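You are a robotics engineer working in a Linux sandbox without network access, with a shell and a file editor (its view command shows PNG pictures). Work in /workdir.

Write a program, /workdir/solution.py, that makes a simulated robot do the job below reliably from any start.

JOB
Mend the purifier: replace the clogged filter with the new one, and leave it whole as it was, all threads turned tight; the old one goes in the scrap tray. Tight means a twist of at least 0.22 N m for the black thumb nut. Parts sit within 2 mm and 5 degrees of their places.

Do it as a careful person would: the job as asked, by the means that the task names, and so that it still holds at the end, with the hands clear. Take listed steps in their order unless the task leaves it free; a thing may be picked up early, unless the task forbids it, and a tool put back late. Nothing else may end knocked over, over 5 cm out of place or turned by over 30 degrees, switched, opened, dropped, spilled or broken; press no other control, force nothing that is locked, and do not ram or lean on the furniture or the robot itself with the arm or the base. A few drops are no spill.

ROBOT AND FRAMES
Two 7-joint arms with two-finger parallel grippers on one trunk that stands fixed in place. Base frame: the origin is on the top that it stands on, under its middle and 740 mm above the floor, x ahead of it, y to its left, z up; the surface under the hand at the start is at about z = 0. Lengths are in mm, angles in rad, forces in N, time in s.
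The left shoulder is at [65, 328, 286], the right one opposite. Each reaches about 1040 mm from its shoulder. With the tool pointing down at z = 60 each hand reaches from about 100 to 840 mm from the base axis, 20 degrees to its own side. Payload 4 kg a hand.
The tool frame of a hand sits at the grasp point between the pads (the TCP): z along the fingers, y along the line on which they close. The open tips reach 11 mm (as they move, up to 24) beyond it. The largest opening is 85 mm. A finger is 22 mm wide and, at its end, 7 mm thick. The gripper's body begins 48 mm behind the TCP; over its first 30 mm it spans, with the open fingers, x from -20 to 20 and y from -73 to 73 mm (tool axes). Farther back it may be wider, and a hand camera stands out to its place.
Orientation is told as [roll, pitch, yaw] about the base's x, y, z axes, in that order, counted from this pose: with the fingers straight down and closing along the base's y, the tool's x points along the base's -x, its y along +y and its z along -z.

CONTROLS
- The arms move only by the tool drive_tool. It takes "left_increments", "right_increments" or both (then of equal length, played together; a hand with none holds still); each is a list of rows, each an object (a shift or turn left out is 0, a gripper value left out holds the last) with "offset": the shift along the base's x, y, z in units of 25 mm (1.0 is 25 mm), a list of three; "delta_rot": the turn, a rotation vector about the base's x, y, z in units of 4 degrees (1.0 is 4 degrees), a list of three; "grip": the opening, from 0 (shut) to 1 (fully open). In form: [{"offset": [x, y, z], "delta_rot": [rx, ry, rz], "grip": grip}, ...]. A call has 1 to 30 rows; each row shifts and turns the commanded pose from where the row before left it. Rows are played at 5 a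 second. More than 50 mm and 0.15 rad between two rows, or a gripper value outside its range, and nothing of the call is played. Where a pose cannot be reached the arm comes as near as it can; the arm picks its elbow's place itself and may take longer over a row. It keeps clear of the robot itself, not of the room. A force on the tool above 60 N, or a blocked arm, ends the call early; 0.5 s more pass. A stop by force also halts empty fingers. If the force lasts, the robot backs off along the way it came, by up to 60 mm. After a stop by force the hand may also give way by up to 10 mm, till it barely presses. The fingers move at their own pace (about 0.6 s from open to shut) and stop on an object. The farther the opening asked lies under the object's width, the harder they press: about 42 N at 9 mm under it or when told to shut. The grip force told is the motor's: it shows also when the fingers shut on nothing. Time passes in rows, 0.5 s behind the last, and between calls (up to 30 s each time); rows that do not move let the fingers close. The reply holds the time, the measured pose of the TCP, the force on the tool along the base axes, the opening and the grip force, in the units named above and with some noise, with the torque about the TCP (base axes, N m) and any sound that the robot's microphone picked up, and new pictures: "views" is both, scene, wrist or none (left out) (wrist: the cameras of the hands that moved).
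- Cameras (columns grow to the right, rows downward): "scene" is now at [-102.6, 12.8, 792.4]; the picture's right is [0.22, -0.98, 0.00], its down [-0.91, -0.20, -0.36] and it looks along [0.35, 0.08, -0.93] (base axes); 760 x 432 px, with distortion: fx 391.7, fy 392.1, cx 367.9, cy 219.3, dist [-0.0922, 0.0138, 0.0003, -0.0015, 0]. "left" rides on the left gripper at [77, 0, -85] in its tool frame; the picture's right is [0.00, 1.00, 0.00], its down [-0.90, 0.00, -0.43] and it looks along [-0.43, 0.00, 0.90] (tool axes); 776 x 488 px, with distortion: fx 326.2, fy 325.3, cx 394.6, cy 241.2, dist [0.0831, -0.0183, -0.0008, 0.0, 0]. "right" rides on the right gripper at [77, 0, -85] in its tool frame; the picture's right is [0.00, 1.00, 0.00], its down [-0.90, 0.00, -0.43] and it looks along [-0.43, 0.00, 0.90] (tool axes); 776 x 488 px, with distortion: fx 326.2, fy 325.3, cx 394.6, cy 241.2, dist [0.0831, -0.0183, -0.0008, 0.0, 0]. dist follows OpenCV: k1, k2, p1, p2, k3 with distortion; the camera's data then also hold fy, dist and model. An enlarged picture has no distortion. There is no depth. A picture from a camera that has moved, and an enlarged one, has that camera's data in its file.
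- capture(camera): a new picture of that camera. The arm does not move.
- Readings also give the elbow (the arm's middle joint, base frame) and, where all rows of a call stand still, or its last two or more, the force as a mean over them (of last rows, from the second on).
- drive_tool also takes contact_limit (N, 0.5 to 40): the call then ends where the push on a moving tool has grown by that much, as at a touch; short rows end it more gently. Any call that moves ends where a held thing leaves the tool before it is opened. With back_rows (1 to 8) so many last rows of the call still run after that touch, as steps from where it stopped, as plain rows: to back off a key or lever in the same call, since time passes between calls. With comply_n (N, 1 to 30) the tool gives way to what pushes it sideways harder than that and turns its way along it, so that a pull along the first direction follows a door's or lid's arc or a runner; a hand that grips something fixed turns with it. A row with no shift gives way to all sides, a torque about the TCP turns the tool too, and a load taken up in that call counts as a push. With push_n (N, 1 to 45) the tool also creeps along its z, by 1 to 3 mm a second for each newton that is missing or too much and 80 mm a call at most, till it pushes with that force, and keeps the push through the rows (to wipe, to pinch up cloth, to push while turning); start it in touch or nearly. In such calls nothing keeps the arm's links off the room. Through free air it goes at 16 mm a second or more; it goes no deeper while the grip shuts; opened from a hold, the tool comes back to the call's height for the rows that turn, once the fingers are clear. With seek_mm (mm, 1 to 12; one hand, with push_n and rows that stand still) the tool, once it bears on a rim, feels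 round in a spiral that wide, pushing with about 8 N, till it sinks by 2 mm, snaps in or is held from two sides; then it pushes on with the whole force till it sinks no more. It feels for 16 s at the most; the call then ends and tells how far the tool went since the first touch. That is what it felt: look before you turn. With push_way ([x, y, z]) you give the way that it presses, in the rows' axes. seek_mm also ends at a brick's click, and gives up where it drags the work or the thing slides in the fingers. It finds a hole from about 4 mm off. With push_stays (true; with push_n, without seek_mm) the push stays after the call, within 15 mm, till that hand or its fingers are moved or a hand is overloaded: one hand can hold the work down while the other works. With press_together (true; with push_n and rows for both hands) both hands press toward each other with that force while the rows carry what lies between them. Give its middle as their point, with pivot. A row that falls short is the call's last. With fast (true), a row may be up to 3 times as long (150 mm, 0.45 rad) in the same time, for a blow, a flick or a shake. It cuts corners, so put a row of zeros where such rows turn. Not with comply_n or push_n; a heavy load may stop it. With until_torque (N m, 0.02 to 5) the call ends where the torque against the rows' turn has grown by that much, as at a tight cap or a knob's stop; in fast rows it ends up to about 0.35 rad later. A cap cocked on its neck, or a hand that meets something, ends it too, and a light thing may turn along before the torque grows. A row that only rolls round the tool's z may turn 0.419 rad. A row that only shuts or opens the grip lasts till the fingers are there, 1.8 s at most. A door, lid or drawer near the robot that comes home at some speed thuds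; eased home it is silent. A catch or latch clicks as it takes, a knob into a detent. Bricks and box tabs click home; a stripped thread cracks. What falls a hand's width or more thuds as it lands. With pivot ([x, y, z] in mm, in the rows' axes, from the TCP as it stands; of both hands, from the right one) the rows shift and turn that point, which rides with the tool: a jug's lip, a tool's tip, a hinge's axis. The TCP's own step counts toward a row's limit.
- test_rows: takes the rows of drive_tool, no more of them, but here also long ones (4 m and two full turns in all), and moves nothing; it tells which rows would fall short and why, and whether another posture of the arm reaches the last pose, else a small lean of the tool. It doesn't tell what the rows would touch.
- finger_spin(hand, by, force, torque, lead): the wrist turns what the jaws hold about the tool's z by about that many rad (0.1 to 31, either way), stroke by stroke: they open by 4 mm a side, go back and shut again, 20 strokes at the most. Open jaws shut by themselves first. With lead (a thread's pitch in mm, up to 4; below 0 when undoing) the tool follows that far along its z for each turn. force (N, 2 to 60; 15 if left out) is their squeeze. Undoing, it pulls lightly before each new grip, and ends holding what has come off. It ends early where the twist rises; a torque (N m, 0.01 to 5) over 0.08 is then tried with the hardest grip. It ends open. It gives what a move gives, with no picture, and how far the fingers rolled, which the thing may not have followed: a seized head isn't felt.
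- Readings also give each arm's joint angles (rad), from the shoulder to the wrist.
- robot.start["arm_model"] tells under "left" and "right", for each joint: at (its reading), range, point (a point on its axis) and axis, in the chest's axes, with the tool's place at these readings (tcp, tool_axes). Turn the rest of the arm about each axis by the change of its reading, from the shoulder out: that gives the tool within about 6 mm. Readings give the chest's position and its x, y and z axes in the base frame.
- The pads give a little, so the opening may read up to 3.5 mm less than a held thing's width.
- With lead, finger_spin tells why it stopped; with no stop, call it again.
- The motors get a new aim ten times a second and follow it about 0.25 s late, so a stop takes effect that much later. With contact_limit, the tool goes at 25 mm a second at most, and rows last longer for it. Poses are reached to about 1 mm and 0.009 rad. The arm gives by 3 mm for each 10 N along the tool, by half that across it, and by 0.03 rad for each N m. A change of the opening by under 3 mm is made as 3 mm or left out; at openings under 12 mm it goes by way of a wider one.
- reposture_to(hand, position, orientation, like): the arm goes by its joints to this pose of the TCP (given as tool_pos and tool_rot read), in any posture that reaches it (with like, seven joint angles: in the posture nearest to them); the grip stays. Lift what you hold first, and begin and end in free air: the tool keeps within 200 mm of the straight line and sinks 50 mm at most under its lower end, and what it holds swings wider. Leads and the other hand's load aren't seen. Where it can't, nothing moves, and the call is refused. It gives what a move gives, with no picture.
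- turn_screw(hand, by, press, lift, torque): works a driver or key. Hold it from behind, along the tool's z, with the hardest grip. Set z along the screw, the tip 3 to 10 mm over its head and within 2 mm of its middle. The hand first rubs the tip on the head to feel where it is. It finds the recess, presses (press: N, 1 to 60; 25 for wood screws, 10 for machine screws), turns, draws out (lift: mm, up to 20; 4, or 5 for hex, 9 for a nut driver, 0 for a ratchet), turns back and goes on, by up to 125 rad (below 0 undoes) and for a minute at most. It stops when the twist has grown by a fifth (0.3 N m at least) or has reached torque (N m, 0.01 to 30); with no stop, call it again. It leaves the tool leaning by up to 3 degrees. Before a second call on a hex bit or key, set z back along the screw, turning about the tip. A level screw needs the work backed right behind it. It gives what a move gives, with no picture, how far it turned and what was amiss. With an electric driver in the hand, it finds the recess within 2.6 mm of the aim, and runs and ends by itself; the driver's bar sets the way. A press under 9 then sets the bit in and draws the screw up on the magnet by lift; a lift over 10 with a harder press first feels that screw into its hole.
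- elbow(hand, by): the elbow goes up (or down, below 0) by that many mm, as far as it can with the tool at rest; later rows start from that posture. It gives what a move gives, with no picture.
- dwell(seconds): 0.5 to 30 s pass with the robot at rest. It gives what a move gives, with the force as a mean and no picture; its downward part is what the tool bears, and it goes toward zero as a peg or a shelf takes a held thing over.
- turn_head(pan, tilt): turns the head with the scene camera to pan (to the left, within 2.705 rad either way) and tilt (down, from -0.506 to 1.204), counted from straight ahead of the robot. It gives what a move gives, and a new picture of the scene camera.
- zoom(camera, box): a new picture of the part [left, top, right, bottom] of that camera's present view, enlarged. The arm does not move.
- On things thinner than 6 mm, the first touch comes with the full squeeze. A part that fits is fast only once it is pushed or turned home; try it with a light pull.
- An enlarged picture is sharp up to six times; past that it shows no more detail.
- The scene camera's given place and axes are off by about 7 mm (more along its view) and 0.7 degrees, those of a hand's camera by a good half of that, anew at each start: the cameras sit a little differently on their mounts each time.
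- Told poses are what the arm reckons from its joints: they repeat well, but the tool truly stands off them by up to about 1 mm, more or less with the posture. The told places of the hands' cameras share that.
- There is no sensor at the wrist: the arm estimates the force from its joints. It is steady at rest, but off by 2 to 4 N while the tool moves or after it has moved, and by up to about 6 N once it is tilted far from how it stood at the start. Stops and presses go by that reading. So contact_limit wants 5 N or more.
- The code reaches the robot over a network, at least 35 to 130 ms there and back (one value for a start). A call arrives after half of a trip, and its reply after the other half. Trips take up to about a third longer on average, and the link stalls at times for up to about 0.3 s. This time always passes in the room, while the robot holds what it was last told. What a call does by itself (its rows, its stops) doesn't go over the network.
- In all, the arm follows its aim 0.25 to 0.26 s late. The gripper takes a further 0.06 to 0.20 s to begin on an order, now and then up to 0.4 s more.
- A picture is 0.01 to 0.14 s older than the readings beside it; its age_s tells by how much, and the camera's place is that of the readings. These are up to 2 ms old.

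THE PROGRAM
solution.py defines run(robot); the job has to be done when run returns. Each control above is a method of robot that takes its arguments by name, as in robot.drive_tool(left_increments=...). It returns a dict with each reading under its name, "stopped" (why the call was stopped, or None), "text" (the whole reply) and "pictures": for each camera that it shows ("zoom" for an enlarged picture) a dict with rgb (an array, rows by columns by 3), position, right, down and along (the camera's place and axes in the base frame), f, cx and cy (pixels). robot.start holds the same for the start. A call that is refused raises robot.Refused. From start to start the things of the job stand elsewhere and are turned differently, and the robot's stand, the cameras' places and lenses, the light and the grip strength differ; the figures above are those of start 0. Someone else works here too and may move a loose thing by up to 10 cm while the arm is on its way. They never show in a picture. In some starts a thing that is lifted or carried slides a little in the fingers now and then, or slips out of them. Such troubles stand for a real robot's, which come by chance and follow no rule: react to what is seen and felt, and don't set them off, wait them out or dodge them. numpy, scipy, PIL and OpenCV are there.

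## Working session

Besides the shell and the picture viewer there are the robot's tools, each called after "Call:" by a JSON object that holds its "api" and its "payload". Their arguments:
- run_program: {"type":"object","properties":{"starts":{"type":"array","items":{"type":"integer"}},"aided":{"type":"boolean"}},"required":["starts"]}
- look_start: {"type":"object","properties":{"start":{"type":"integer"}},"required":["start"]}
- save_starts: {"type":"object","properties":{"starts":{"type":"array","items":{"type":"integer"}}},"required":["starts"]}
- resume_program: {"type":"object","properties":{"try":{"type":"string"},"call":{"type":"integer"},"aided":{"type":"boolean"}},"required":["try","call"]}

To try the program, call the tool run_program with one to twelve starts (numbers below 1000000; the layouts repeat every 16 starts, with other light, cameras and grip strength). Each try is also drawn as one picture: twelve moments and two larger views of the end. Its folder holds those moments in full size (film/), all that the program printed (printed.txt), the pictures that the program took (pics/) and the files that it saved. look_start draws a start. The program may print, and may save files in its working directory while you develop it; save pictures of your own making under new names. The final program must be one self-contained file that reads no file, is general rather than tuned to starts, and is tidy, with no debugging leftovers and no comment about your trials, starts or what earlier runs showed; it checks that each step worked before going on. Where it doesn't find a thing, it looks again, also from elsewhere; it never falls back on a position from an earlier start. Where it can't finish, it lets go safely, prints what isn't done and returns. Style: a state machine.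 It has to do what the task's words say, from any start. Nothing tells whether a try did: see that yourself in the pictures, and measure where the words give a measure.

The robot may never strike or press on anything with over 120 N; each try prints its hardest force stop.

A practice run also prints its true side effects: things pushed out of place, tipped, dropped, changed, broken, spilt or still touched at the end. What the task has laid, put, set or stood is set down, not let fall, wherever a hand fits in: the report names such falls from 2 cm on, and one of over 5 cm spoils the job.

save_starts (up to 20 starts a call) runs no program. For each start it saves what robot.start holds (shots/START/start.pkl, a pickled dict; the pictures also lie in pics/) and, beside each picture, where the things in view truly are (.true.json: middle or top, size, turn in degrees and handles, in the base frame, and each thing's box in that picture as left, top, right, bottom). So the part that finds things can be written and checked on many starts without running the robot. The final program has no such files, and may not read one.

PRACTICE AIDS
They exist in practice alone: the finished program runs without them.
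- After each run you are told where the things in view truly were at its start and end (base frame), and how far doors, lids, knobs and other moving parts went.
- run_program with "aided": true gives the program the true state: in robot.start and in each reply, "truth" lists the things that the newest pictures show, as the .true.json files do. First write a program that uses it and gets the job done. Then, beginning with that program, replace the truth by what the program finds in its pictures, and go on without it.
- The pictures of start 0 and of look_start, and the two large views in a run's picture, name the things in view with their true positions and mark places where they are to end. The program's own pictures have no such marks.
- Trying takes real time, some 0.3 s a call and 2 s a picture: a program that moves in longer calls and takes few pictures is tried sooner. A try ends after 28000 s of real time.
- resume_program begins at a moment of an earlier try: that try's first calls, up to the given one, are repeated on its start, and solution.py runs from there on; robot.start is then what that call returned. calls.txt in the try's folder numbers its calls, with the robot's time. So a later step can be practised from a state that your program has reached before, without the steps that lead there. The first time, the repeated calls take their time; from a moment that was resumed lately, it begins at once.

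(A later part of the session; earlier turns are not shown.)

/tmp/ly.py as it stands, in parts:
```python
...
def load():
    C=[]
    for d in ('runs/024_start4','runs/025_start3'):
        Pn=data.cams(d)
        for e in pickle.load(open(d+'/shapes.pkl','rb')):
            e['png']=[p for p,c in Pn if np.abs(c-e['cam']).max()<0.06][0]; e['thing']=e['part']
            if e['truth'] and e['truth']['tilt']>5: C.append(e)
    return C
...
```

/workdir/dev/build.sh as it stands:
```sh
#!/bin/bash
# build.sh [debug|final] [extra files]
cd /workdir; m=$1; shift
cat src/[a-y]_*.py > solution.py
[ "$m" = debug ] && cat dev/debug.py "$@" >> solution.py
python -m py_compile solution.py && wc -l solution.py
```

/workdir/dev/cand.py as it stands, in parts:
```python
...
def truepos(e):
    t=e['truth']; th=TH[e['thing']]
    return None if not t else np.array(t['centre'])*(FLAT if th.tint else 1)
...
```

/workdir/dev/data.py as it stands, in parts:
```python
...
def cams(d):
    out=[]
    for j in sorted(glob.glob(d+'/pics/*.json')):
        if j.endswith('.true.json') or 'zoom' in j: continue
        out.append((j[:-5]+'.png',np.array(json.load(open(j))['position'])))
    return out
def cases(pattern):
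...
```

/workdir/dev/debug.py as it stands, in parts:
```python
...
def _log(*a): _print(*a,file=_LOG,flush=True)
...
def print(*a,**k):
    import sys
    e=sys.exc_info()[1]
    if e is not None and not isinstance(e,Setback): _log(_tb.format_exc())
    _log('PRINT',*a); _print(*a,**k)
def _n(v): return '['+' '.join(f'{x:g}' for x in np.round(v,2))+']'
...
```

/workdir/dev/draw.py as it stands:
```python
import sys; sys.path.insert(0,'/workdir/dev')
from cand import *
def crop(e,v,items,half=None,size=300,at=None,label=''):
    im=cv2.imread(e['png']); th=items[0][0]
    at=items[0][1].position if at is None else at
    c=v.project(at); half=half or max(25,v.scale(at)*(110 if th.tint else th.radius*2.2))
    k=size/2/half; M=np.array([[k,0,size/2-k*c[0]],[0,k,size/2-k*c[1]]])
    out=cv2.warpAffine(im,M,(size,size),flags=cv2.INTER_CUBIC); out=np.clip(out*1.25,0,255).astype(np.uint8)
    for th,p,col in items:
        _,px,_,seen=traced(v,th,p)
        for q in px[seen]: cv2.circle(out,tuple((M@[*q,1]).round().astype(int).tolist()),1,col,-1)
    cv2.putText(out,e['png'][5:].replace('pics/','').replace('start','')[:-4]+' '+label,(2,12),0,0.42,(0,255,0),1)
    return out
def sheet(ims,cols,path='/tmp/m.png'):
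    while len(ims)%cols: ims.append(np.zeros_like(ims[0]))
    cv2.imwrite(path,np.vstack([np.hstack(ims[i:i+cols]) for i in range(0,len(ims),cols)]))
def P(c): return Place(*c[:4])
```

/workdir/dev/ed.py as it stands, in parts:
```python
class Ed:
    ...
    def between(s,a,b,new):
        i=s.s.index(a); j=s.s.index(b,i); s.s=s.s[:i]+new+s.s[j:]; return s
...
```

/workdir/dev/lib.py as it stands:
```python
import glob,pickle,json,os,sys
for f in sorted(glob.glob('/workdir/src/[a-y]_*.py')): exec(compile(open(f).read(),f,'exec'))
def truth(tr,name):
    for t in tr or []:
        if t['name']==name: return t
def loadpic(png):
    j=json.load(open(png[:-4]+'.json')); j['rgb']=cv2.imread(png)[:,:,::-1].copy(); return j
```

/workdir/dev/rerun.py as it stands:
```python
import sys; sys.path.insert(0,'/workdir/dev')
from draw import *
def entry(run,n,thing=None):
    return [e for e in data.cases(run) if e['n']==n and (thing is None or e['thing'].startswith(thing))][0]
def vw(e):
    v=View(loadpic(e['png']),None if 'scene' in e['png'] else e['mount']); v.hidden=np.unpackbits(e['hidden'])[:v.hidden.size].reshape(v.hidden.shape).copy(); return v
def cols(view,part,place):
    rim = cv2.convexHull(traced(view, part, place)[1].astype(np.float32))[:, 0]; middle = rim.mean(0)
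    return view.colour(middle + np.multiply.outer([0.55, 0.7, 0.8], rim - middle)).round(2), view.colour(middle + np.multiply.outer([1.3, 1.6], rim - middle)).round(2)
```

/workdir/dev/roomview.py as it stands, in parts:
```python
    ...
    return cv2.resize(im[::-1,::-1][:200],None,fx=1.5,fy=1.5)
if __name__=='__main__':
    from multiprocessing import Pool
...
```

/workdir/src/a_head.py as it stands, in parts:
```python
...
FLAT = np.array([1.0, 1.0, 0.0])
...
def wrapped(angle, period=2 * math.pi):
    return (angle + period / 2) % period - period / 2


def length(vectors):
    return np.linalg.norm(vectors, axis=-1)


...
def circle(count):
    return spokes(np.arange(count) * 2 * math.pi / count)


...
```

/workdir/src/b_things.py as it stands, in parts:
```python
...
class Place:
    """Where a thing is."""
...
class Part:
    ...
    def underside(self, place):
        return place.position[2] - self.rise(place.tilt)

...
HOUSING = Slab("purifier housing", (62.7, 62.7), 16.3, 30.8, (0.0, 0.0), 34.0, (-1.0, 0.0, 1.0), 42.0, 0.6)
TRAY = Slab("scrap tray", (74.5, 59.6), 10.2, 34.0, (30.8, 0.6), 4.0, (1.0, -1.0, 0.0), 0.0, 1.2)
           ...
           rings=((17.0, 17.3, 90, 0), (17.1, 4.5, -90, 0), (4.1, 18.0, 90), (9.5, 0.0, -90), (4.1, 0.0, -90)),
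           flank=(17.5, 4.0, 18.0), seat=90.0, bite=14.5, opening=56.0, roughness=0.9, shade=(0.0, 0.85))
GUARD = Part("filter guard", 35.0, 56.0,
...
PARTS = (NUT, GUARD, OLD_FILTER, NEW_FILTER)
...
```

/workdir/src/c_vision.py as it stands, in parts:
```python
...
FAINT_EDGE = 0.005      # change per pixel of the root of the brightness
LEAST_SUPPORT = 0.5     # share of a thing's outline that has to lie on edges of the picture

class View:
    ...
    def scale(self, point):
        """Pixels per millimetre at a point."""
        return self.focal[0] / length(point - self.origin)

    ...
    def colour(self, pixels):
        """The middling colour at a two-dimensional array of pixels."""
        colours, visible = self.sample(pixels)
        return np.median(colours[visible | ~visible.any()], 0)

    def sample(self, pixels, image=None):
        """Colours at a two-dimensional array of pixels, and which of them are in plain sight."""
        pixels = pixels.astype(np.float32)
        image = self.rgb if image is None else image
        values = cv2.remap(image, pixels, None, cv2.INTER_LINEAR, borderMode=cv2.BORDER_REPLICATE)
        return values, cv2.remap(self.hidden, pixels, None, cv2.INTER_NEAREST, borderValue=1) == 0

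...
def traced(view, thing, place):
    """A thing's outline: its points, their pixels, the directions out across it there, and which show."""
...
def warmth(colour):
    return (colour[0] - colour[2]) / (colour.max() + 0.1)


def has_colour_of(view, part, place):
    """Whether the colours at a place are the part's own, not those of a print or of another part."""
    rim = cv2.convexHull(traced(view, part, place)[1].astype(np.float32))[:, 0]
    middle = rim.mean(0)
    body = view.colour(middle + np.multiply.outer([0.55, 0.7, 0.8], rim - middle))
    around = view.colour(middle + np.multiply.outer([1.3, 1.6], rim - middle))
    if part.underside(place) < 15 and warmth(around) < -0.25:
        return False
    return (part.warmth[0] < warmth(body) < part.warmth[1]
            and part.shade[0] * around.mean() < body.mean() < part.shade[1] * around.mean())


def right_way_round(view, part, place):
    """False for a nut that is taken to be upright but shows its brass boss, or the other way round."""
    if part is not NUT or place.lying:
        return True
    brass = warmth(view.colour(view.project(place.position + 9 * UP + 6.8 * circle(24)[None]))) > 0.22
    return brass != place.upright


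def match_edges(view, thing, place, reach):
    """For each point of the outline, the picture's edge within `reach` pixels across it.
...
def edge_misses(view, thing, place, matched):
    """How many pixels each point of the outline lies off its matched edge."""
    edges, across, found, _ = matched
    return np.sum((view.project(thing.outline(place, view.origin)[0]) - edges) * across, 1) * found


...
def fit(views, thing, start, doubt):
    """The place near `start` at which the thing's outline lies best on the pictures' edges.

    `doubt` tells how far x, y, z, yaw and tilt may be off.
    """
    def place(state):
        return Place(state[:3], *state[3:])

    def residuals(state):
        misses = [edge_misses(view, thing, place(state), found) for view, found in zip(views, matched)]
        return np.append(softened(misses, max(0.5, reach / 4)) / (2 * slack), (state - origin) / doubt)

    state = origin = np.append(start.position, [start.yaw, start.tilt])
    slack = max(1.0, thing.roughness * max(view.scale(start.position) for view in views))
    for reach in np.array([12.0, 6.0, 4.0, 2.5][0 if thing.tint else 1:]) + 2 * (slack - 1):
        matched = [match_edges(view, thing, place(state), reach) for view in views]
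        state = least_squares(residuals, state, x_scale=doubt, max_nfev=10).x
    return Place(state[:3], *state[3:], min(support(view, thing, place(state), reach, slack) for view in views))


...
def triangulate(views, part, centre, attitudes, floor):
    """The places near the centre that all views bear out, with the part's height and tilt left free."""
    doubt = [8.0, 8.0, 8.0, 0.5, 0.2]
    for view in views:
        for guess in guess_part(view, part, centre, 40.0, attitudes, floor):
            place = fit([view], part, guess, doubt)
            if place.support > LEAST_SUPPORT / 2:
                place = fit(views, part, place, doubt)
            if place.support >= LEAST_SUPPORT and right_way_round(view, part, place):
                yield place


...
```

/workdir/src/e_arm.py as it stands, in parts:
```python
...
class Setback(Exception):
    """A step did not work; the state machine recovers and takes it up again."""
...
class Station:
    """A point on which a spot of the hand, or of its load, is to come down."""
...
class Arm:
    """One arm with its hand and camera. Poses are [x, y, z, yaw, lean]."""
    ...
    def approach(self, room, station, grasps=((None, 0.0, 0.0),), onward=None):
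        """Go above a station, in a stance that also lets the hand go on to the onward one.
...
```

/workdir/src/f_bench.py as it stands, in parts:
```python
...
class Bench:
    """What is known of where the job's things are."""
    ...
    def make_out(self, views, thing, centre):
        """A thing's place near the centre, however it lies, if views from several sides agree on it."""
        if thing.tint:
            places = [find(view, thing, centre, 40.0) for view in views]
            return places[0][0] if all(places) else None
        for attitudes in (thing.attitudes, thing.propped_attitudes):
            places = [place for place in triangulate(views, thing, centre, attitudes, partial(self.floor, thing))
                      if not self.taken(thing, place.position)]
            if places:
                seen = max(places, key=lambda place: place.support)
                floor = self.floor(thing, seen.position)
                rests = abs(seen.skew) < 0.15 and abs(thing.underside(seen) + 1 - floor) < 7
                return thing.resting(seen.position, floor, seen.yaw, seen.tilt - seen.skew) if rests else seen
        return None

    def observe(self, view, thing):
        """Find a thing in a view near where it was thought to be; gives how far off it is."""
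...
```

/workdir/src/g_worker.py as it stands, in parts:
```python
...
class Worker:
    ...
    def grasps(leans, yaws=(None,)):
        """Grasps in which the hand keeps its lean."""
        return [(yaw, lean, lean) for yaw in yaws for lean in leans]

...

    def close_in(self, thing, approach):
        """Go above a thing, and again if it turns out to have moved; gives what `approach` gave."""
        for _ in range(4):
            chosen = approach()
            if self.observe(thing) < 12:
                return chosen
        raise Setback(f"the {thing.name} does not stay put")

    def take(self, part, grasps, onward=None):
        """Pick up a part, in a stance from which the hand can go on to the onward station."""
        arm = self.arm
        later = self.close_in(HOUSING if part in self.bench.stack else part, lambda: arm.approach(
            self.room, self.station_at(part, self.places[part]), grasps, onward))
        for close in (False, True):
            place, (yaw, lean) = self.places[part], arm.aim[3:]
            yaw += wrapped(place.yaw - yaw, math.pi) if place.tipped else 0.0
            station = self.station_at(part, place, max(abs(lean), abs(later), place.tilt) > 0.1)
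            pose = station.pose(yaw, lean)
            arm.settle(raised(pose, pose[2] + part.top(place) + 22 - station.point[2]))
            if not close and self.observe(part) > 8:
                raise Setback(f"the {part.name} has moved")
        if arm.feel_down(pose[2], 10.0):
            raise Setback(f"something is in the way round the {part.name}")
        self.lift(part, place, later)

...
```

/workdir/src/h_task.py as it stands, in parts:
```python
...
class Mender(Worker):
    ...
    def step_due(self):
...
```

View /tmp/m.png

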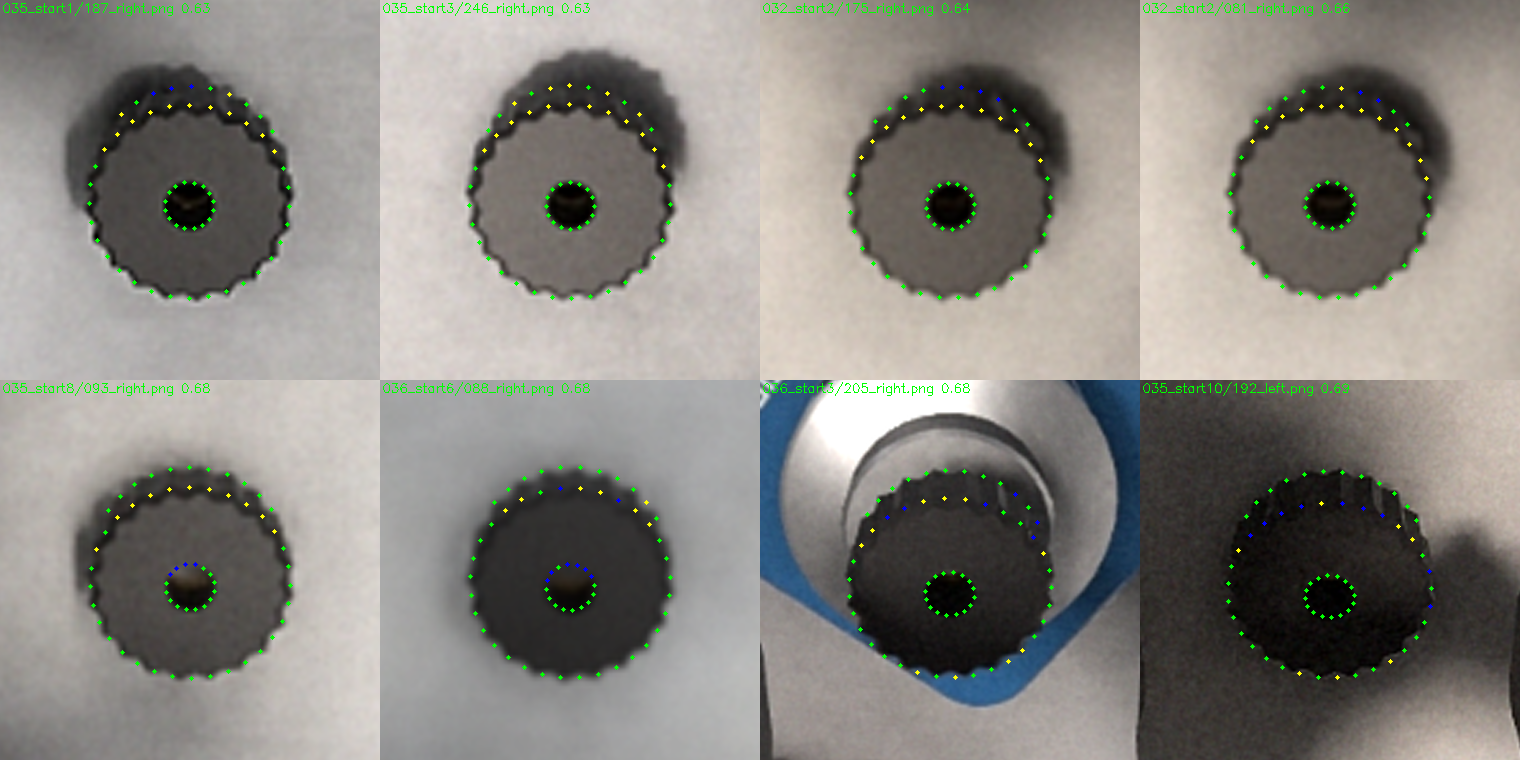

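```bash
cd /workdir; cat > dev/x_drop.py <<'E'

# ---- practice only: let the load fall at random moments, to exercise the recovery
import random as _rnd
_DROPS=Counter(); _P=[0.3]; _STATE=[None]
_call0=Arm.call
def _call1(s,control,**k):
    rows=k.get(s.side+'_increments')
    if rows and s.load and len(rows)>3 and len(k)==1 and not _DROPS[_M[0].step_due(),s.load.part.name] and _rnd.random()<_P[0]:
        i=_rnd.randrange(len(rows)-1); rows[i]['grip']=min(1,(2*s.load.part.radius+25)/85); _DROPS[_M[0].step_due(),s.load.part.name]+=1
        _log('DROP',s.load.part.name,'row',i,'of',len(rows),'from',_n(np.round(s.aim)))
    return _call0(s,control,**k)
Arm.call=_call1
def _setup(m): _rnd.seed(int(m.robot.start['pictures']['scene']['rgb'].sum())+_SEED)
_SEED=0
E
cat > dev/show.sh <<'E'
#!/bin/bash
for d in "$@"; do echo "## $d $(grep -cE '^[0-9]' $d/log.txt) calls"; grep -E "PRINT|REFUSED|Traceback|Error|DROP|MAKEOUT|NEWS|STOP.*(limit|blocked)" $d/log.txt | sed 's/Setback while trying to/SB/' | cut -c1-${W:-170} | uniq | head -${N:-30}; done
E
dev/build.sh debug dev/x_drop.py
```

```text
1828 solution.py
```

Call:
{"api": "run_program", "payload": {"starts": [9,11,12,13], "aided": true}}

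```text
start 9: the program ran to its end; ended at 826 s after 317 calls; force stops 0; side effects: none; picture: runs/038_start9/film.png
truly, at the start (base frame, mm): blue purifier housing middle [212.0, 95.0, 51.0], turned -96.0 degrees; new filter middle [83.0, 226.0, 20.0], turned 76.0 degrees; steel filter guard middle [212.0, 95.0, 62.0], turned -96.0 degrees; black thumb nut middle [212.0, 95.0, 99.0], turned -96.0 degrees; clogged filter middle [212.0, 95.0, 54.0], turned -96.0 degrees; scrap top [146.0, -150.0, 4.0], turned -112.0 degrees; leaflet middle [426.0, -55.0, 133.0], turned -99.0 degrees; leaflet middle [466.0, 720.0, 133.0], turned -90.0 degrees; small white push button middle [303.0, 480.0, 18.0], turned -90.0 degrees; blue push button middle [228.0, 515.0, 18.0], turned -90.0 degrees; yellow push button middle [228.0, 445.0, 18.0], turned -90.0 degrees; scrap tray middle [146.0, -150.0, 18.0], turned -112.0 degrees; wooden controller case middle [178.0, 720.0, 29.0], turned -90.0 degrees
truly, at the end (base frame, mm): blue purifier housing middle [213.0, 96.0, 51.0], turned -97.0 degrees; new filter middle [213.0, 96.0, 54.0], turned 78.0 degrees; steel filter guard middle [213.0, 96.0, 62.0], turned -50.0 degrees; black thumb nut middle [213.0, 96.0, 99.0], turned -120.0 degrees; clogged filter middle [146.0, -150.0, 24.0], turned -141.0 degrees; scrap top [146.0, -150.0, 4.0], turned -112.0 degrees; leaflet middle [426.0, -55.0, 133.0], turned -99.0 degrees; scrap tray middle [146.0, -150.0, 18.0], turned -112.0 degrees; yellow push button middle [228.0, 445.0, 18.0], turned -90.0 degrees
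Setback while trying to undo the thumb nut: the thumb nut has slipped out of the fingers
Setback while trying to put the clogged filter in the scrap tray: the clogged filter has slipped out of the fingers
Setback while trying to put the guard back: the filter guard has slipped out of the fingers
The thumb nut took a twist of about 0.47 N m.
The purifier is mended.

start 11: the program ran to its end; ended at 831 s after 329 calls; force stops 0; side effects: none; picture: runs/038_start11/film.png
truly, at the start (base frame, mm): blue purifier housing middle [181.0, 37.0, 51.0], turned -88.0 degrees; new filter middle [63.0, 115.0, 20.0], turned -10.0 degrees; steel filter guard middle [181.0, 37.0, 62.0], turned -88.0 degrees; black thumb nut middle [181.0, 37.0, 99.0], turned -88.0 degrees; clogged filter middle [181.0, 37.0, 54.0], turned -88.0 degrees; scrap top [239.0, -166.0, 4.0], turned -74.0 degrees; leaflet middle [469.0, 135.0, 133.0], turned -94.0 degrees; scrap tray middle [239.0, -166.0, 18.0], turned -74.0 degrees; small white push button middle [303.0, 480.0, 18.0], turned -90.0 degrees; yellow push button middle [228.0, 445.0, 18.0], turned -90.0 degrees
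truly, at the end (base frame, mm): blue purifier housing middle [182.0, 38.0, 51.0], turned -89.0 degrees; new filter middle [182.0, 38.0, 54.0], turned -12.0 degrees; steel filter guard middle [182.0, 38.0, 62.0], turned -120.0 degrees; black thumb nut middle [182.0, 38.0, 99.0], turned -137.0 degrees; clogged filter middle [240.0, -166.0, 24.0], turned -148.0 degrees; scrap top [239.0, -166.0, 4.0], turned -74.0 degrees; scrap tray middle [239.0, -166.0, 18.0], turned -74.0 degrees; leaflet middle [469.0, 135.0, 133.0], turned -94.0 degrees
Setback while trying to undo the thumb nut: the thumb nut has slipped out of the fingers
Setback while trying to put the clogged filter in the scrap tray: the clogged filter has slipped out of the fingers
Setback while trying to put the new filter on: the new filter has slipped out of the fingers
Setback while trying to put the guard back: the filter guard has slipped out of the fingers
The thumb nut took a twist of about 0.48 N m.
The purifier is mended.

start 12: the program ran to its end; ended at 1410 s after 686 calls; force stops 0; side effects: none; picture: runs/038_start12/film.png
truly, at the start (base frame, mm): blue purifier housing middle [170.0, 53.0, 51.0], turned -43.0 degrees; new filter middle [170.0, 216.0, 20.0], turned 176.0 degrees; steel filter guard middle [170.0, 53.0, 62.0], turned -43.0 degrees; black thumb nut middle [170.0, 53.0, 99.0], turned -43.0 degrees; scrap top [126.0, -172.0, 4.0], turned -112.0 degrees; leaflet middle [372.0, -61.0, 133.0], turned -90.0 degrees; small white push button middle [303.0, 480.0, 18.0], turned -90.0 degrees; yellow push button middle [228.0, 445.0, 18.0], turned -90.0 degrees; blue push button middle [228.0, 515.0, 18.0], turned -90.0 degrees; scrap tray middle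 [126.0, -172.0, 18.0], turned -112.0 degrees
truly, at the end (base frame, mm): blue purifier housing middle [172.0, 51.0, 51.0], turned -43.0 degrees; new filter middle [172.0, 51.0, 54.0], turned 179.0 degrees; steel filter guard middle [172.0, 51.0, 62.0], turned 20.0 degrees; black thumb nut middle [172.0, 51.0, 99.0], turned -146.0 degrees; clogged filter middle [125.0, -172.0, 24.0], turned -20.0 degrees; scrap top [125.0, -172.0, 4.0], turned -112.0 degrees; leaflet middle [372.0, -61.0, 133.0], turned -90.0 degrees; scrap tray middle [125.0, -172.0, 18.0], turned -112.0 degrees
Setback while trying to undo the thumb nut: the thumb nut has slipped out of the fingers
Setback while trying to take the guard off: the filter guard has slipped out of the fingers
Setback while trying to put the clogged filter in the scrap tray: the clogged filter has slipped out of the fingers
Setback while trying to put the clogged filter in the scrap tray: no way for the right hand to [230.0, -172.0, 23.0]
Setback while trying to put the new filter on: the new filter has slipped out of the fingers
Setback while trying to put the guard back: the purifier housing is not in sight
Setback while trying to put the guard back: the filter guard has slipped out of the fingers
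Setback while trying to put the guard back: no way for the left hand to [41.0, 82.0, 27.0]
Setback while trying to put the thumb nut back: the thumb nut has slipped out of the fingers
Setback while trying to put the thumb nut back: the thumb nut is not in sight
Setback while trying to put the thumb nut back: the thumb nut is not in sight
Setback while trying to put the thumb nut back: the thumb nut is not in sight
The thumb nut took a twist of about 0.49 N m.
The purifier is mended.

start 13: the program ran to its end; ended at 564 s after 280 calls; force stops 0; side effects: none; picture: runs/038_start13/film.png
truly, at the start (base frame, mm): blue purifier housing middle [159.0, -130.0, 51.0], turned 100.0 degrees; new filter middle [6.0, -201.0, 20.0], turned -140.0 degrees; steel filter guard middle [159.0, -130.0, 62.0], turned 100.0 degrees; black thumb nut middle [159.0, -130.0, 99.0], turned 100.0 degrees; clogged filter middle [159.0, -130.0, 54.0], turned 100.0 degrees; scrap top [93.0, 137.0, 4.0], turned 87.0 degrees
truly, at the end (base frame, mm): blue purifier housing middle [158.0, -131.0, 51.0], turned 100.0 degrees; new filter middle [54.0, -156.0, 20.0], turned -144.0 degrees; steel filter guard middle [223.0, 76.0, 28.0], turned 100.0 degrees; black thumb nut middle [198.0, -260.0, 9.0], turned 90.0 degrees; clogged filter middle [94.0, 137.0, 24.0], turned 70.0 degrees; scrap top [93.0, 137.0, 4.0], turned 87.0 degrees; leaflet middle [-182.0, -189.0, 133.0], turned 82.0 degrees; scrap tray middle [93.0, 137.0, 18.0], turned 87.0 degrees; yellow push button middle [22.0, -495.0, 18.0], turned 90.0 degrees; small white push button middle [-53.0, -530.0, 18.0], turned 90.0 degrees; blue push button middle [22.0, -565.0, 18.0], turned 90.0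 degrees
Setback while trying to put the new filter on: the new filter has slipped out of the fingers
Setback while trying to put the new filter on: the new filter has slipped out of the fingers
Setback while trying to put the new filter on: the new filter is not in sight
Setback while trying to put the new filter on: the new filter is not in sight
Setback while trying to put the new filter on: the new filter is not in sight
Setback while trying to put the new filter on: the new filter is not in sight
Setback while trying to put the new filter on: the new filter is not in sight
Not done: put the new filter on; put the guard back; put the thumb nut back; run the thumb nut down its thread; turn the thumb nut tight
```

```bash
cd /workdir; N=60 dev/show.sh runs/038_start{9,11,12,13} | grep -v "has slipped"
```

```text
## runs/038_start9 317 calls
DROP thumb nut row 5 of 9 from [212 96 165 7 -0]
   MAKEOUT thumb nut [260 279 0] [259.9 279.4 9] yaw -8 tilt 0 sup 0.00 truth ([260.0, 279.0, 9.0], 0) 5.2s
DROP clogged filter row 0 of 6 from [215 97 165 4 -0]
   NEWS ['[202 -43]', '[210 97]', '[250 105]', '[254 273]']
   MAKEOUT clogged filter [210 97 0] [212.3 96 54] yaw -7 tilt 0 sup 0.00 truth ([212.0, 96.0, 54.0], 0) 3.8s
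DROP filter guard row 4 of 8 from [219 31 165 5 0]
   MAKEOUT filter guard [212 95 0] [214.3 72.7 81.8] yaw 274 tilt 40 sup 0.77 truth ([214.0, 73.0, 81.0], 40) 19.1s
PRINT The thumb nut took a twist of about 0.47 N m.
PRINT The purifier is mended.
## runs/038_start11 329 calls
DROP thumb nut row 2 of 5 from [179 179 165 0 -0]
   MAKEOUT thumb nut [183 163 0] [183.4 163.5 9] yaw -19 tilt 0 sup 0.00 truth ([183.0, 163.0, 9.0], 0) 4.9s
DROP clogged filter row 1 of 5 from [183 39 66 -2 -0]
   MAKEOUT clogged filter [182 38 0] none truth ([181.0, 38.0, 54.0], 0) 13.6s
   NEWS ['[175 39]', '[179 159]', '[215 39]', '[247 247]']
   MAKEOUT clogged filter [215 39 0] [182.2 38.8 54] yaw -4 tilt 0 sup 0.00 truth ([181.0, 38.0, 54.0], 0) 4.0s
DROP new filter row 4 of 7 from [64 115 32 -3 0]
   MAKEOUT new filter [63 117 0] [62.3 117 20] yaw 2 tilt -0 sup 0.00 truth ([62.0, 117.0, 20.0], 0) 5.8s
DROP filter guard row 2 of 5 from [252 276 165 -1 0]
   MAKEOUT filter guard [234 209 0] [234.7 209.1 28] yaw -12 tilt 0 sup 0.00 truth ([233.0, 209.0, 28.0], 0) 7.7s
PRINT The thumb nut took a twist of about 0.48 N m.
PRINT The purifier is mended.
## runs/038_start12 686 calls
DROP thumb nut row 7 of 9 from [170 52 165 1 -0]
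   MAKEOUT thumb nut [171 54 0] none truth ([247.0, 147.0, 9.0], 180) 6.1s
   NEWS ['[101 30]', '[149 -6]', '[193 -22]', '[205 62]', '[249 150]']
   MAKEOUT thumb nut [205 62 0] none truth ([247.0, 147.0, 9.0], 180) 4.2s
   MAKEOUT thumb nut [149 -6 0] none truth ([247.0, 147.0, 9.0], 180) 7.6s
   MAKEOUT thumb nut [101 30 0] none truth ([247.0, 147.0, 9.0], 180) 15.5s
   MAKEOUT thumb nut [193 -22 0] none truth ([247.0, 147.0, 9.0], 180) 3.5s
   MAKEOUT thumb nut [249 150 0] [248.1 148.4 9] yaw -1 tilt 180 sup 0.00 truth ([247.0, 147.0, 9.0], 180) 5.4s
DROP filter guard row 3 of 5 from [66 169 165 -1 0]
   MAKEOUT filter guard [55 172 0] [55.4 171.9 28] yaw 3 tilt 0 sup 0.00 truth ([55.0, 171.0, 28.0], 0) 12.1s
DROP clogged filter row 1 of 9 from [239 -148 269 -1 -0]
   MAKEOUT clogged filter [229 -173 0] [230.2 -171.8 20] yaw -13 tilt 0 sup 0.00 truth ([229.0, -173.0, 20.0], 0) 5.0s
PRINT SB put the clogged filter in the scrap tray: no way for the right hand to [230.0, -172.0, 23.0]
DROP new filter row 3 of 7 from [173 213 32 2 -0]
   MAKEOUT new filter [183 220 0] [183.7 220.4 20] yaw -3 tilt -0 sup 0.00 truth ([182.0, 220.0, 20.0], 0) 3.4s
PRINT SB put the guard back: the purifier housing is not in sight
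   MAKEOUT purifier housing [163 58 0] [171.8 51.8 0] yaw 47 tilt 0 sup 1.00 truth ([171.0, 52.0, 51.0], 0) 0.5s
DROP filter guard row 4 of 7 from [105 182 33 -0 0]
   MAKEOUT filter guard [41 83 0] [40.7 82 28] yaw -4 tilt 180 sup 0.00 truth ([40.0, 84.0, 28.0], 180) 7.8s
PRINT SB put the guard back: no way for the left hand to [41.0, 82.0, 27.0]
DROP thumb nut row 0 of 7 from [244 150 165 -1 -0]
   MAKEOUT thumb nut [232 128 0] [232.6 128.5 9] yaw 0 tilt 180 sup 0.00 truth ([232.0, 128.0, 9.0], 180) 5.2s
PRINT SB put the thumb nut back: the thumb nut is not in sight
   MAKEOUT thumb nut [101 169 0] [101.9 169.7 9] yaw -1 tilt 180 sup 0.00 truth ([101.0, 169.0, 9.0], 180) 7.3s
PRINT SB put the thumb nut back: the thumb nut is not in sight
   MAKEOUT thumb nut [101 168 0] [102 169.6 9] yaw -2 tilt 180 sup 0.00 truth ([101.0, 169.0, 9.0], 180) 7.5s
PRINT SB put the thumb nut back: the thumb nut is not in sight
   MAKEOUT thumb nut [102 163 0] [106.7 166.8 17.7] yaw 213 tilt 90 sup 0.00 truth ([107.0, 166.0, 18.0], 90) 6.3s
PRINT The thumb nut took a twist of about 0.49 N m.
PRINT The purifier is mended.
## runs/038_start13 280 calls
   MAKEOUT new filter [4 -213 0] [3.8 -213.6 20] yaw -0 tilt -0 sup 0.00 truth ([4.0, -212.0, 20.0], 0) 4.0s
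DROP new filter row 2 of 5 from [5 -212 165 1 0]
   MAKEOUT new filter [54 -158 0] [53.9 -157.3 20] yaw 5 tilt -0 sup 0.00 truth ([54.0, -156.0, 20.0], 0) 3.2s
PRINT SB put the new filter on: the new filter is not in sight
   MAKEOUT new filter [54 -157 0] [53.8 -157.4 20] yaw 9 tilt 0 sup 0.00 truth ([54.0, -156.0, 20.0], 0) 4.3s
PRINT SB put the new filter on: the new filter is not in sight
   MAKEOUT new filter [54 -157 0] [53.8 -157.3 20] yaw -2 tilt 0 sup 0.00 truth ([54.0, -156.0, 20.0], 0) 2.8s
PRINT SB put the new filter on: the new filter is not in sight
   MAKEOUT new filter [54 -157 0] [53.9 -157.4 20] yaw 3 tilt -0 sup 0.00 truth ([54.0, -156.0, 20.0], 0) 4.4s
PRINT SB put the new filter on: the new filter is not in sight
   MAKEOUT new filter [54 -158 0] [53.8 -157.5 20] yaw 3 tilt -0 sup 0.00 truth ([54.0, -156.0, 20.0], 0) 3.1s
PRINT SB put the new filter on: the new filter is not in sight
PRINT Not done: put the new filter on; put the guard back; put the thumb nut back; run the thumb nut down its thread; turn the thumb nut tight
```

```bash
cd /workdir; dev/build.sh final; grep -B4 "not in sight" runs/038_start13/log.txt | grep -E "capt|drive" | cut -c1-150 | head -4;  grep -B4 "not in sight" runs/038_start12/log.txt | grep -E "capt|drive" | cut -c1-150; grep -B1 "MAKEOUT clog" runs/038_start11/log.txt | cut -c1-100 | head -2
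```

```text
1735 solution.py
185 t427 drive_ l 6r [53.8 -157.3 70.9] [0 0 0.34] F [-1.2 0 1.9] Mz 0.12 gap 78.0 q7 1.1 E [98 58 604]   
186 capt H[158 -131]z0y100 F[54 -156]z0y-144 G[223 76]z0y100 N[198 -260]z0y90 O[94 137]z4y70 T[93 137]z0y87
207 t460 drive_ l 1r [53.6 -157.3 71.1] [0 0 0.34] F [-1.3 0.9 1.8] Mz 0.13 gap 78.0 q7 1.1 E [92 58 605]   
208 capt H[158 -131]z0y100 F[54 -156]z0y-144 G[223 76]z0y100 N[198 -260]z0y90 O[94 137]z4y70 T[93 137]z0y87
311 capt H[171 52]z0y-43 F[171 52]z34y180 G[171 52]z133y-46 N[247 147]z0y180TILT180 O[125 -172]z4y-20 T[125 -172]z0y-112
510 t966 drive_ r 1r [106.3 174.5 49.5] [0 -0.72 -2.31] F [-2.3 0.5 0] Mz 0.23 gap 56.3 q7 -0.3 E [122 67 412]   
511 capt H[171 52]z0y-43 F[171 52]z34y180 G[171 52]z34y21 N[101 169]z0y164TILT180 O[125 -172]z4y-20 T[125 -172]z0y-112
534 t1006 drive_ r 1r [106.9 174 48.6] [-0.01 -0.72 -2.31] F [-3.3 0.7 -0.8] Mz 0.27 gap 56.3 q7 -0.4 E [154 57 422]   
535 capt H[171 52]z0y-43 F[171 52]z34y180 G[171 52]z34y21 N[101 169]z0y164TILT180 O[125 -172]z4y-20 T[125 -172]z0y-112
574 t1070 drive_ r 7r [118.3 179.9 165.4] [0 0.84 0.57] F [-4.2 0.1 -0.5] Mz 0.26 gap 51.9 q7 2.3 E [248 8 452]   
575 capt H[171 52]z0y-43 F[171 52]z34y180 G[171 52]z34y21 N[107 166]z-7y-57TILT90 O[125 -172]z4y-20 T[125 -172]z0y-112
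135 capt H[182 38]z0y-88 F[63 115]z0y-10 G[251 276]z0y-88 N[183 163]z0y-116 O[181 38]z34y-89 T[239 -
   MAKEOUT clogged filter [182 38 0] none truth ([181.0, 38.0, 54.0], 0) 13.6s
```

```bash
cd /workdir; cat > /tmp/s5.py <<'E'
import sys; sys.path.insert(0,'/workdir/dev')
from rerun import *
ims=[]
for a in sys.argv[1:]:
    run,n=a.split(':'); e=entry('runs/'+run,int(n)); th=TH[e['thing']]; v=vw(e); t=e['truth']; im=np.clip(cv2.imread(e['png'])*1.4,0,255).astype(np.uint8); im[v.hidden>0]//=2
    tilt=math.radians(t['tilt']); best=None
    for yaw in ([math.radians(t['yaw'])] if th.tint else np.arange(12)*math.pi/6 if abs(math.sin(tilt))>0.1 else [0]):
        p=fit([v],th,Place(truepos(e),yaw,tilt),[8,8,.4,.3,1e-3])
        if best is None or p.support>best.support: best=p
    p=best; print(a,th.name,p.position.round(1),round(p.yaw,2),round(p.support,2),None if th.tint else (has_colour_of(v,th,p),right_way_round(v,th,p),cols(v,th,p)))
    sl=max(1,th.roughness*v.scale(p.position)); m=match_edges(v,th,p,2.5+2*(sl-1)); miss=edge_misses(v,th,p,m); px=traced(v,th,p)[1]
    for q,f,s,ms in zip(px,m[2],m[3],miss):
        if s: cv2.circle(im,tuple(q.round().astype(int).tolist()),1,(255,0,0) if not f else (0,255,0) if abs(ms)<sl else (0,255,255),-1)
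    cv2.putText(im,a,(2,14),0,0.5,(0,255,0),1); ims.append(im[:380,110:660])
sheet(ims,3)
E
python /tmp/s5.py 038_start13:186 038_start12:311 038_start12:511 038_start12:575 038_start11:135
```

```text
038_start13:186 new filter [  53.7 -157.3   20. ] -0.04 0.92 (False, True, (array([1.22, 1.19, 1.16], dtype=float32), array([0.42, 0.6 , 0.68], dtype=float32)))
038_start12:311 purifier housing [170.5  51.8   0. ] -0.76 0.52 None
038_start12:511 thumb nut [101.4 168.6   9. ] 0.0 0.76 (np.False_, np.True_, (array([0.35, 0.29, 0.2 ], dtype=float32), array([1.54, 1.54, 1.53], dtype=float32)))
038_start12:575 thumb nut [105.5 165.4  18. ] 3.71 0.6 (np.False_, True, (array([0.49, 0.43, 0.27], dtype=float32), array([1.07, 1.07, 1.07], dtype=float32)))
038_start11:135 clogged filter [182.2  38.2  54.1] 0.0 0.69 (np.True_, True, (array([0.95, 0.75, 0.47], dtype=float32), array([0.29, 0.6 , 0.85], dtype=float32)))
```

View /tmp/m.png

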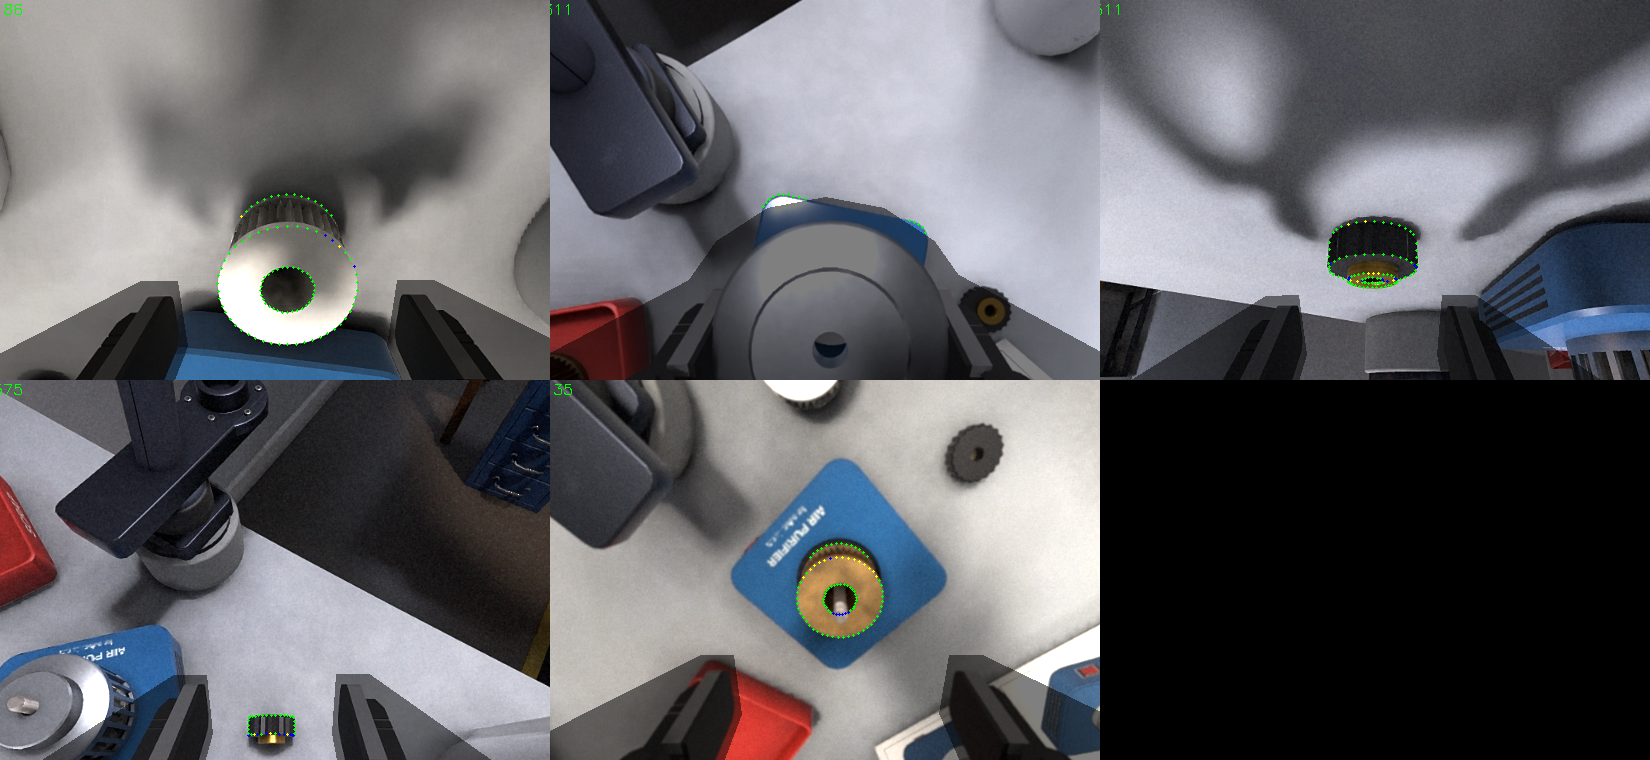

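```bash
cd /workdir; cat > /tmp/mo.py <<'E'
import sys; sys.path.insert(0,'/workdir/dev')
from rerun import *
from multiprocessing import Pool
import lib
def views_of(e):
    d=e['png'].split('/pics')[0]; n=int(e['png'].split('/')[-1][:3])
    p0=min([(n-int(p.split('/')[-1][:3]),p) for p,c in data.cams(d) if np.abs(c-e['cam0']).max()<0.06 and int(p.split('/')[-1][:3])<n])[1]
    return [vw(dict(e,png=p0,hidden=e['hidden0'])),vw(e)]
def bench_of(e):
    b=Bench(); A=e['all']
    for p in PARTS: b.stack=[]
    for s in (HOUSING,TRAY):
        t=A.get(data.NAMES[s.name])
        b.places[s]=Place(np.array(t['centre'])*FLAT,math.radians(t['yaw'])) if t else Place(np.array([900.,900,0]))
    return b
def w(e):
    th=TH[e['thing']]; V=views_of(e); b=bench_of(e); t=truepos(e); out=[]
    for at in (th.attitudes,th.propped_attitudes):
        R=[(round(float(p.support),2),round(float(length(p.position-t)),1),round(math.degrees(abs(wrapped(p.tilt))))) for p in triangulate(V,th,e['centre'],at,partial(b.floor,th))]
        out.append(sorted(set(R),reverse=True)[:3])
        if R: break
    return e['png'][5:-4].replace('pics/',''),th.name[:9],round(float(length((t-e['centre'])[:2]))),e['truth']['tilt'],out
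if __name__=='__main__':
    C=[e for a in sys.argv[1:] for e in data.cases('runs/'+a) if e['reach']==-1 and e['truth'] and not TH[e['thing']].tint]
    with Pool(2) as p:
        for r in p.map(w,C,1): print(*r)
E
python /tmp/mo.py '037_*' '038_*'
```

```text
037_start6/190_right filter gu 13 32 [[], [(0.79, 1.4, 32)]]
038_start11/100_right thumb nut 0 0 [[(0.68, 1.0, 6), (0.66, 0.9, 7), (0.65, 1.1, 6)]]
038_start11/154_right clogged f 1 0 [[], []]
038_start11/173_right clogged f 34 0 [[(0.57, 2.0, 1), (0.51, 2.0, 1)]]
038_start11/219_right new filte 1 0 [[(0.64, 0.7, 1), (0.62, 0.7, 1)]]
038_start11/271_right filter gu 1 0 [[(0.66, 2.0, 2), (0.66, 1.9, 2), (0.63, 2.3, 3)]]
038_start12/090_right thumb nut 120 180 [[], []]
038_start12/111_right thumb nut 95 180 [[], []]
038_start12/121_right thumb nut 182 180 [[], []]
038_start12/133_right thumb nut 187 180 [[], []]
038_start12/145_right thumb nut 178 180 [[], []]
038_start12/157_right thumb nut 4 180 [[(0.79, 2.2, 179)]]
038_start12/189_right filter gu 1 0 [[(0.73, 1.3, 0), (0.68, 1.2, 0)]]
038_start12/219_right clogged f 0 0 [[(0.85, 2.0, 0), (0.82, 2.1, 0), (0.76, 2.2, 0)]]
038_start12/296_left new filte 1 0 [[(0.87, 1.8, 0), (0.81, 1.8, 0)]]
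038_start12/392_left filter gu 1 180 [[(0.58, 5.6, 180)]]
038_start12/512_right thumb nut 0 180 [[(0.84, 1.2, 179), (0.79, 1.2, 179)]]
038_start12/562_right thumb nut 1 180 [[(0.88, 2.0, 179), (0.72, 5.0, 1)]]
038_start12/584_right thumb nut 1 180 [[(0.88, 1.5, 179), (0.79, 4.4, 1)]]
038_start12/626_right thumb nut 5 90 [[(0.6, 1.7, 90), (0.56, 2.7, 84)]]
038_start13/167_left new filte 1 0 [[(0.89, 1.6, 0), (0.87, 1.6, 1)]]
038_start13/201_left new filte 2 0 [[(0.81, 1.4, 0), (0.8, 1.4, 0)]]
038_start13/222_left new filte 1 0 [[(0.89, 1.5, 0), (0.87, 1.4, 0), (0.85, 1.4, 0)]]
038_start13/245_left new filte 1 0 [[(0.77, 1.3, 1), (0.76, 1.3, 1), (0.75, 1.3, 1)]]
038_start13/270_left new filte 1 0 [[(0.89, 1.4, 0), (0.84, 1.4, 0)]]
038_start13/294_left new filte 2 0 [[(0.74, 1.5, 0), (0.72, 1.5, 1)]]
038_start9/090_right thumb nut 0 0 [[(0.83, 1.4, 4), (0.76, 1.2, 3), (0.74, 1.2, 3)]]
038_start9/147_right clogged f 2 0 [[(0.78, 0.9, 0), (0.73, 0.9, 0)]]
038_start9/232_right filter gu 23 40 [[], [(0.77, 0.9, 40), (0.58, 12.8, 140), (0.56, 12.8, 140)]]
```

```bash
cd /workdir; python - <<'E'
import sys; sys.path.insert(0,'/workdir/dev'); from ed import Ed
with Ed('src/c_vision.py') as e:
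    e.rep("slack = max(1.0, thing.roughness * max(view.scale(start.position) for view in views))",
          "slack = max(1.0, (thing.roughness + POSE_DOUBT * (len(views) > 1)) * views[0].scale(start.position))")
    e.rep("LEAST_SUPPORT = 0.5 ","POSE_DOUBT = 0.5        # by how much two views of a thing may disagree\nLEAST_SUPPORT = 0.5 ")
    e.rep("LEAST_SUPPORT and right_way_round(view, part, place):","LEAST_SUPPORT and all(right_way_round(each, part, place) for each in views):")
    e.rep("""    return (colour[0] - colour[2]) / (colour.max() + 0.1)
""","""    return (colour[..., 0] - colour[..., 2]) / (colour.max(-1) + 0.1)
""")
    e.rep("""    around = view.colour(middle + np.multiply.outer([1.3, 1.6], rim - middle))
    if part.underside(place) < 15 and warmth(around) < -0.25:
        return False
""","""    around = middle + np.multiply.outer([1.3, 1.6], rim - middle)
    if part.underside(place) < 15 and np.mean(warmth(view.sample(around)[0]) < -0.25) > 0.7:
        return False
    around = view.colour(around)
""")
with Ed('src/b_things.py') as e:
    e.rep("roughness=0.9, shade=(0.0, 0.85))","roughness=0.9, shade=(0.0, 0.85),\n           warmth=(-0.2, 0.55))")
with Ed('src/f_bench.py') as e:
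    e.rep("abs(seen.skew) < 0.15 and","abs(seen.skew) * thing.radius < 4.5 and")
with Ed('src/g_worker.py') as e:
    e.between("    def close_in(","    def take(",'''    def close_in(self, thing, approach):
        """Go above a thing, and again if it has moved or cannot be seen from there; gives what `approach` gave."""
        arm = self.arm
        for _ in range(4):
            chosen = approach()
            try:
                if self.observe(thing) < 12:
                    return chosen
            except Missing:
                arm.approach(self.room, Station(self.places[thing].position, (40, 0, 220)), self.grasps([arm.aim[4]]))
                self.observe(thing)
                return approach()
        raise Setback(f"the {thing.name} does not stay put")

''')
E
dev/build.sh final; python /tmp/mo.py '037_*' '038_*' | cut -c1-150 | head -40; python /tmp/f.py;  python /tmp/s5.py 038_start13:186 038_start12:511 038_start12:575
```

```text
1744 solution.py
037_start6/190_right filter gu 13 32 [[], [(0.82, 1.5, 32), (0.8, 1.5, 32), (0.52, 14.1, 148)]]
038_start11/100_right thumb nut 0 0 [[(0.77, 0.9, 6), (0.75, 0.9, 7), (0.74, 0.9, 6)]]
038_start11/154_right clogged f 1 0 [[(0.54, 1.3, 0), (0.53, 1.4, 0)]]
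038_start11/173_right clogged f 34 0 [[(0.67, 2.0, 1), (0.64, 2.0, 0)]]
038_start11/219_right new filte 1 0 [[(0.72, 0.7, 1), (0.68, 0.7, 1)]]
038_start11/271_right filter gu 1 0 [[(0.79, 2.3, 4), (0.77, 2.4, 4), (0.77, 2.2, 3)]]
038_start12/090_right thumb nut 120 180 [[], []]
038_start12/111_right thumb nut 95 180 [[], []]
038_start12/121_right thumb nut 182 180 [[], []]
038_start12/133_right thumb nut 187 180 [[], []]
038_start12/145_right thumb nut 178 180 [[], []]
038_start12/157_right thumb nut 4 180 [[(0.86, 2.3, 180), (0.86, 2.2, 180)]]
038_start12/189_right filter gu 1 0 [[(0.86, 1.2, 0), (0.81, 1.3, 0), (0.71, 13.7, 172)]]
038_start12/219_right clogged f 0 0 [[(0.87, 2.1, 0), (0.85, 2.0, 0), (0.83, 2.2, 0)]]
038_start12/296_left new filte 1 0 [[(0.82, 1.8, 0), (0.8, 1.8, 0)]]
038_start12/392_left filter gu 1 180 [[(0.79, 5.9, 180), (0.79, 5.6, 180), (0.74, 5.9, 180)]]
038_start12/512_right thumb nut 0 180 [[(0.84, 1.1, 179), (0.84, 1.0, 179)]]
038_start12/562_right thumb nut 1 180 [[], []]
038_start12/584_right thumb nut 1 180 [[], []]
038_start12/626_right thumb nut 5 90 [[(0.6, 2.8, 84), (0.59, 1.7, 90), (0.57, 1.8, 90)]]
038_start13/167_left new filte 1 0 [[(0.96, 1.6, 0), (0.95, 1.6, 1), (0.95, 1.6, 0)]]
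038_start13/201_left new filte 2 0 [[(0.88, 1.4, 0), (0.87, 1.4, 0)]]
038_start13/222_left new filte 1 0 [[(0.93, 1.4, 0), (0.9, 1.5, 0), (0.9, 1.4, 0)]]
038_start13/245_left new filte 1 0 [[(0.81, 1.3, 1)]]
038_start13/270_left new filte 1 0 [[(0.93, 1.4, 0), (0.88, 1.4, 0)]]
038_start13/294_left new filte 2 0 [[(0.9, 1.5, 0), (0.83, 1.5, 1)]]
038_start9/090_right thumb nut 0 0 [[(0.85, 1.2, 4), (0.84, 1.0, 5), (0.83, 1.1, 4)]]
038_start9/147_right clogged f 2 0 [[(0.8, 0.9, 0), (0.78, 0.9, 0)]]
038_start9/232_right filter gu 23 40 [[], [(0.85, 1.0, 40), (0.61, 12.8, 140), (0.59, 12.8, 140)]]
BAD new filter 023_start1/pics/009_scene.png [(21.4, 0.81), (21.4, 0.81), (21.3, 0.81)]
BAD new filter 023_start2/pics/009_scene.png [(20.9, 0.66), (20.9, 0.66), (21.1, 0.63)]
BAD scrap tray 023_start9/pics/089_right.png [(3.7, 1.0)]
('purifier housing', True) 19 [4.6  0.7  0.   0.37] [8.6  1.   0.   0.95] [17.2   1.    0.    1.06]
('new filter', True) 16 [3.5  0.6  0.   2.16] [7.8  0.82 0.52 3.51] [15.3   1.    0.59  4.88]
('thumb nut', False) 34 [0.1  0.57 0.   0.44] [0.85 0.79 0.   0.84] [1.9  0.9  0.   1.72]
('filter guard', False) 30 [0.2  0.66 0.   0.42] [0.65 0.79 0.   0.78] [1.5  0.89 0.   1.8 ]
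('scrap tray', False) 15 [0.3  0.88 0.   0.4 ] [0.7  1.   0.   0.58] [2.6  1.   0.63 0.66]
('new filter', False) 29 [0.1  0.75 0.   0.69] [1.1  0.87 0.   0.95] [1.6  1.   0.   1.65]
038_start13:186 new filter [  53.7 -157.3   20. ] -0.04 0.92 (np.True_, True, (array([1.22, 1.19, 1.16], dtype=float32), array([0.42, 0.6 , 0.68], dtype=float32)))
038_start12:511 thumb nut [101.4 168.6   9. ] 0.0 0.76 (np.True_, np.True_, (array([0.35, 0.29, 0.2 ], dtype=float32), array([1.54, 1.54, 1.53], dtype=float32)))
038_start12:575 thumb nut [105.5 165.4  18. ] 3.71 0.6 (np.True_, True, (array([0.49, 0.43, 0.27], dtype=float32), array([1.07, 1.07, 1.07], dtype=float32)))
```

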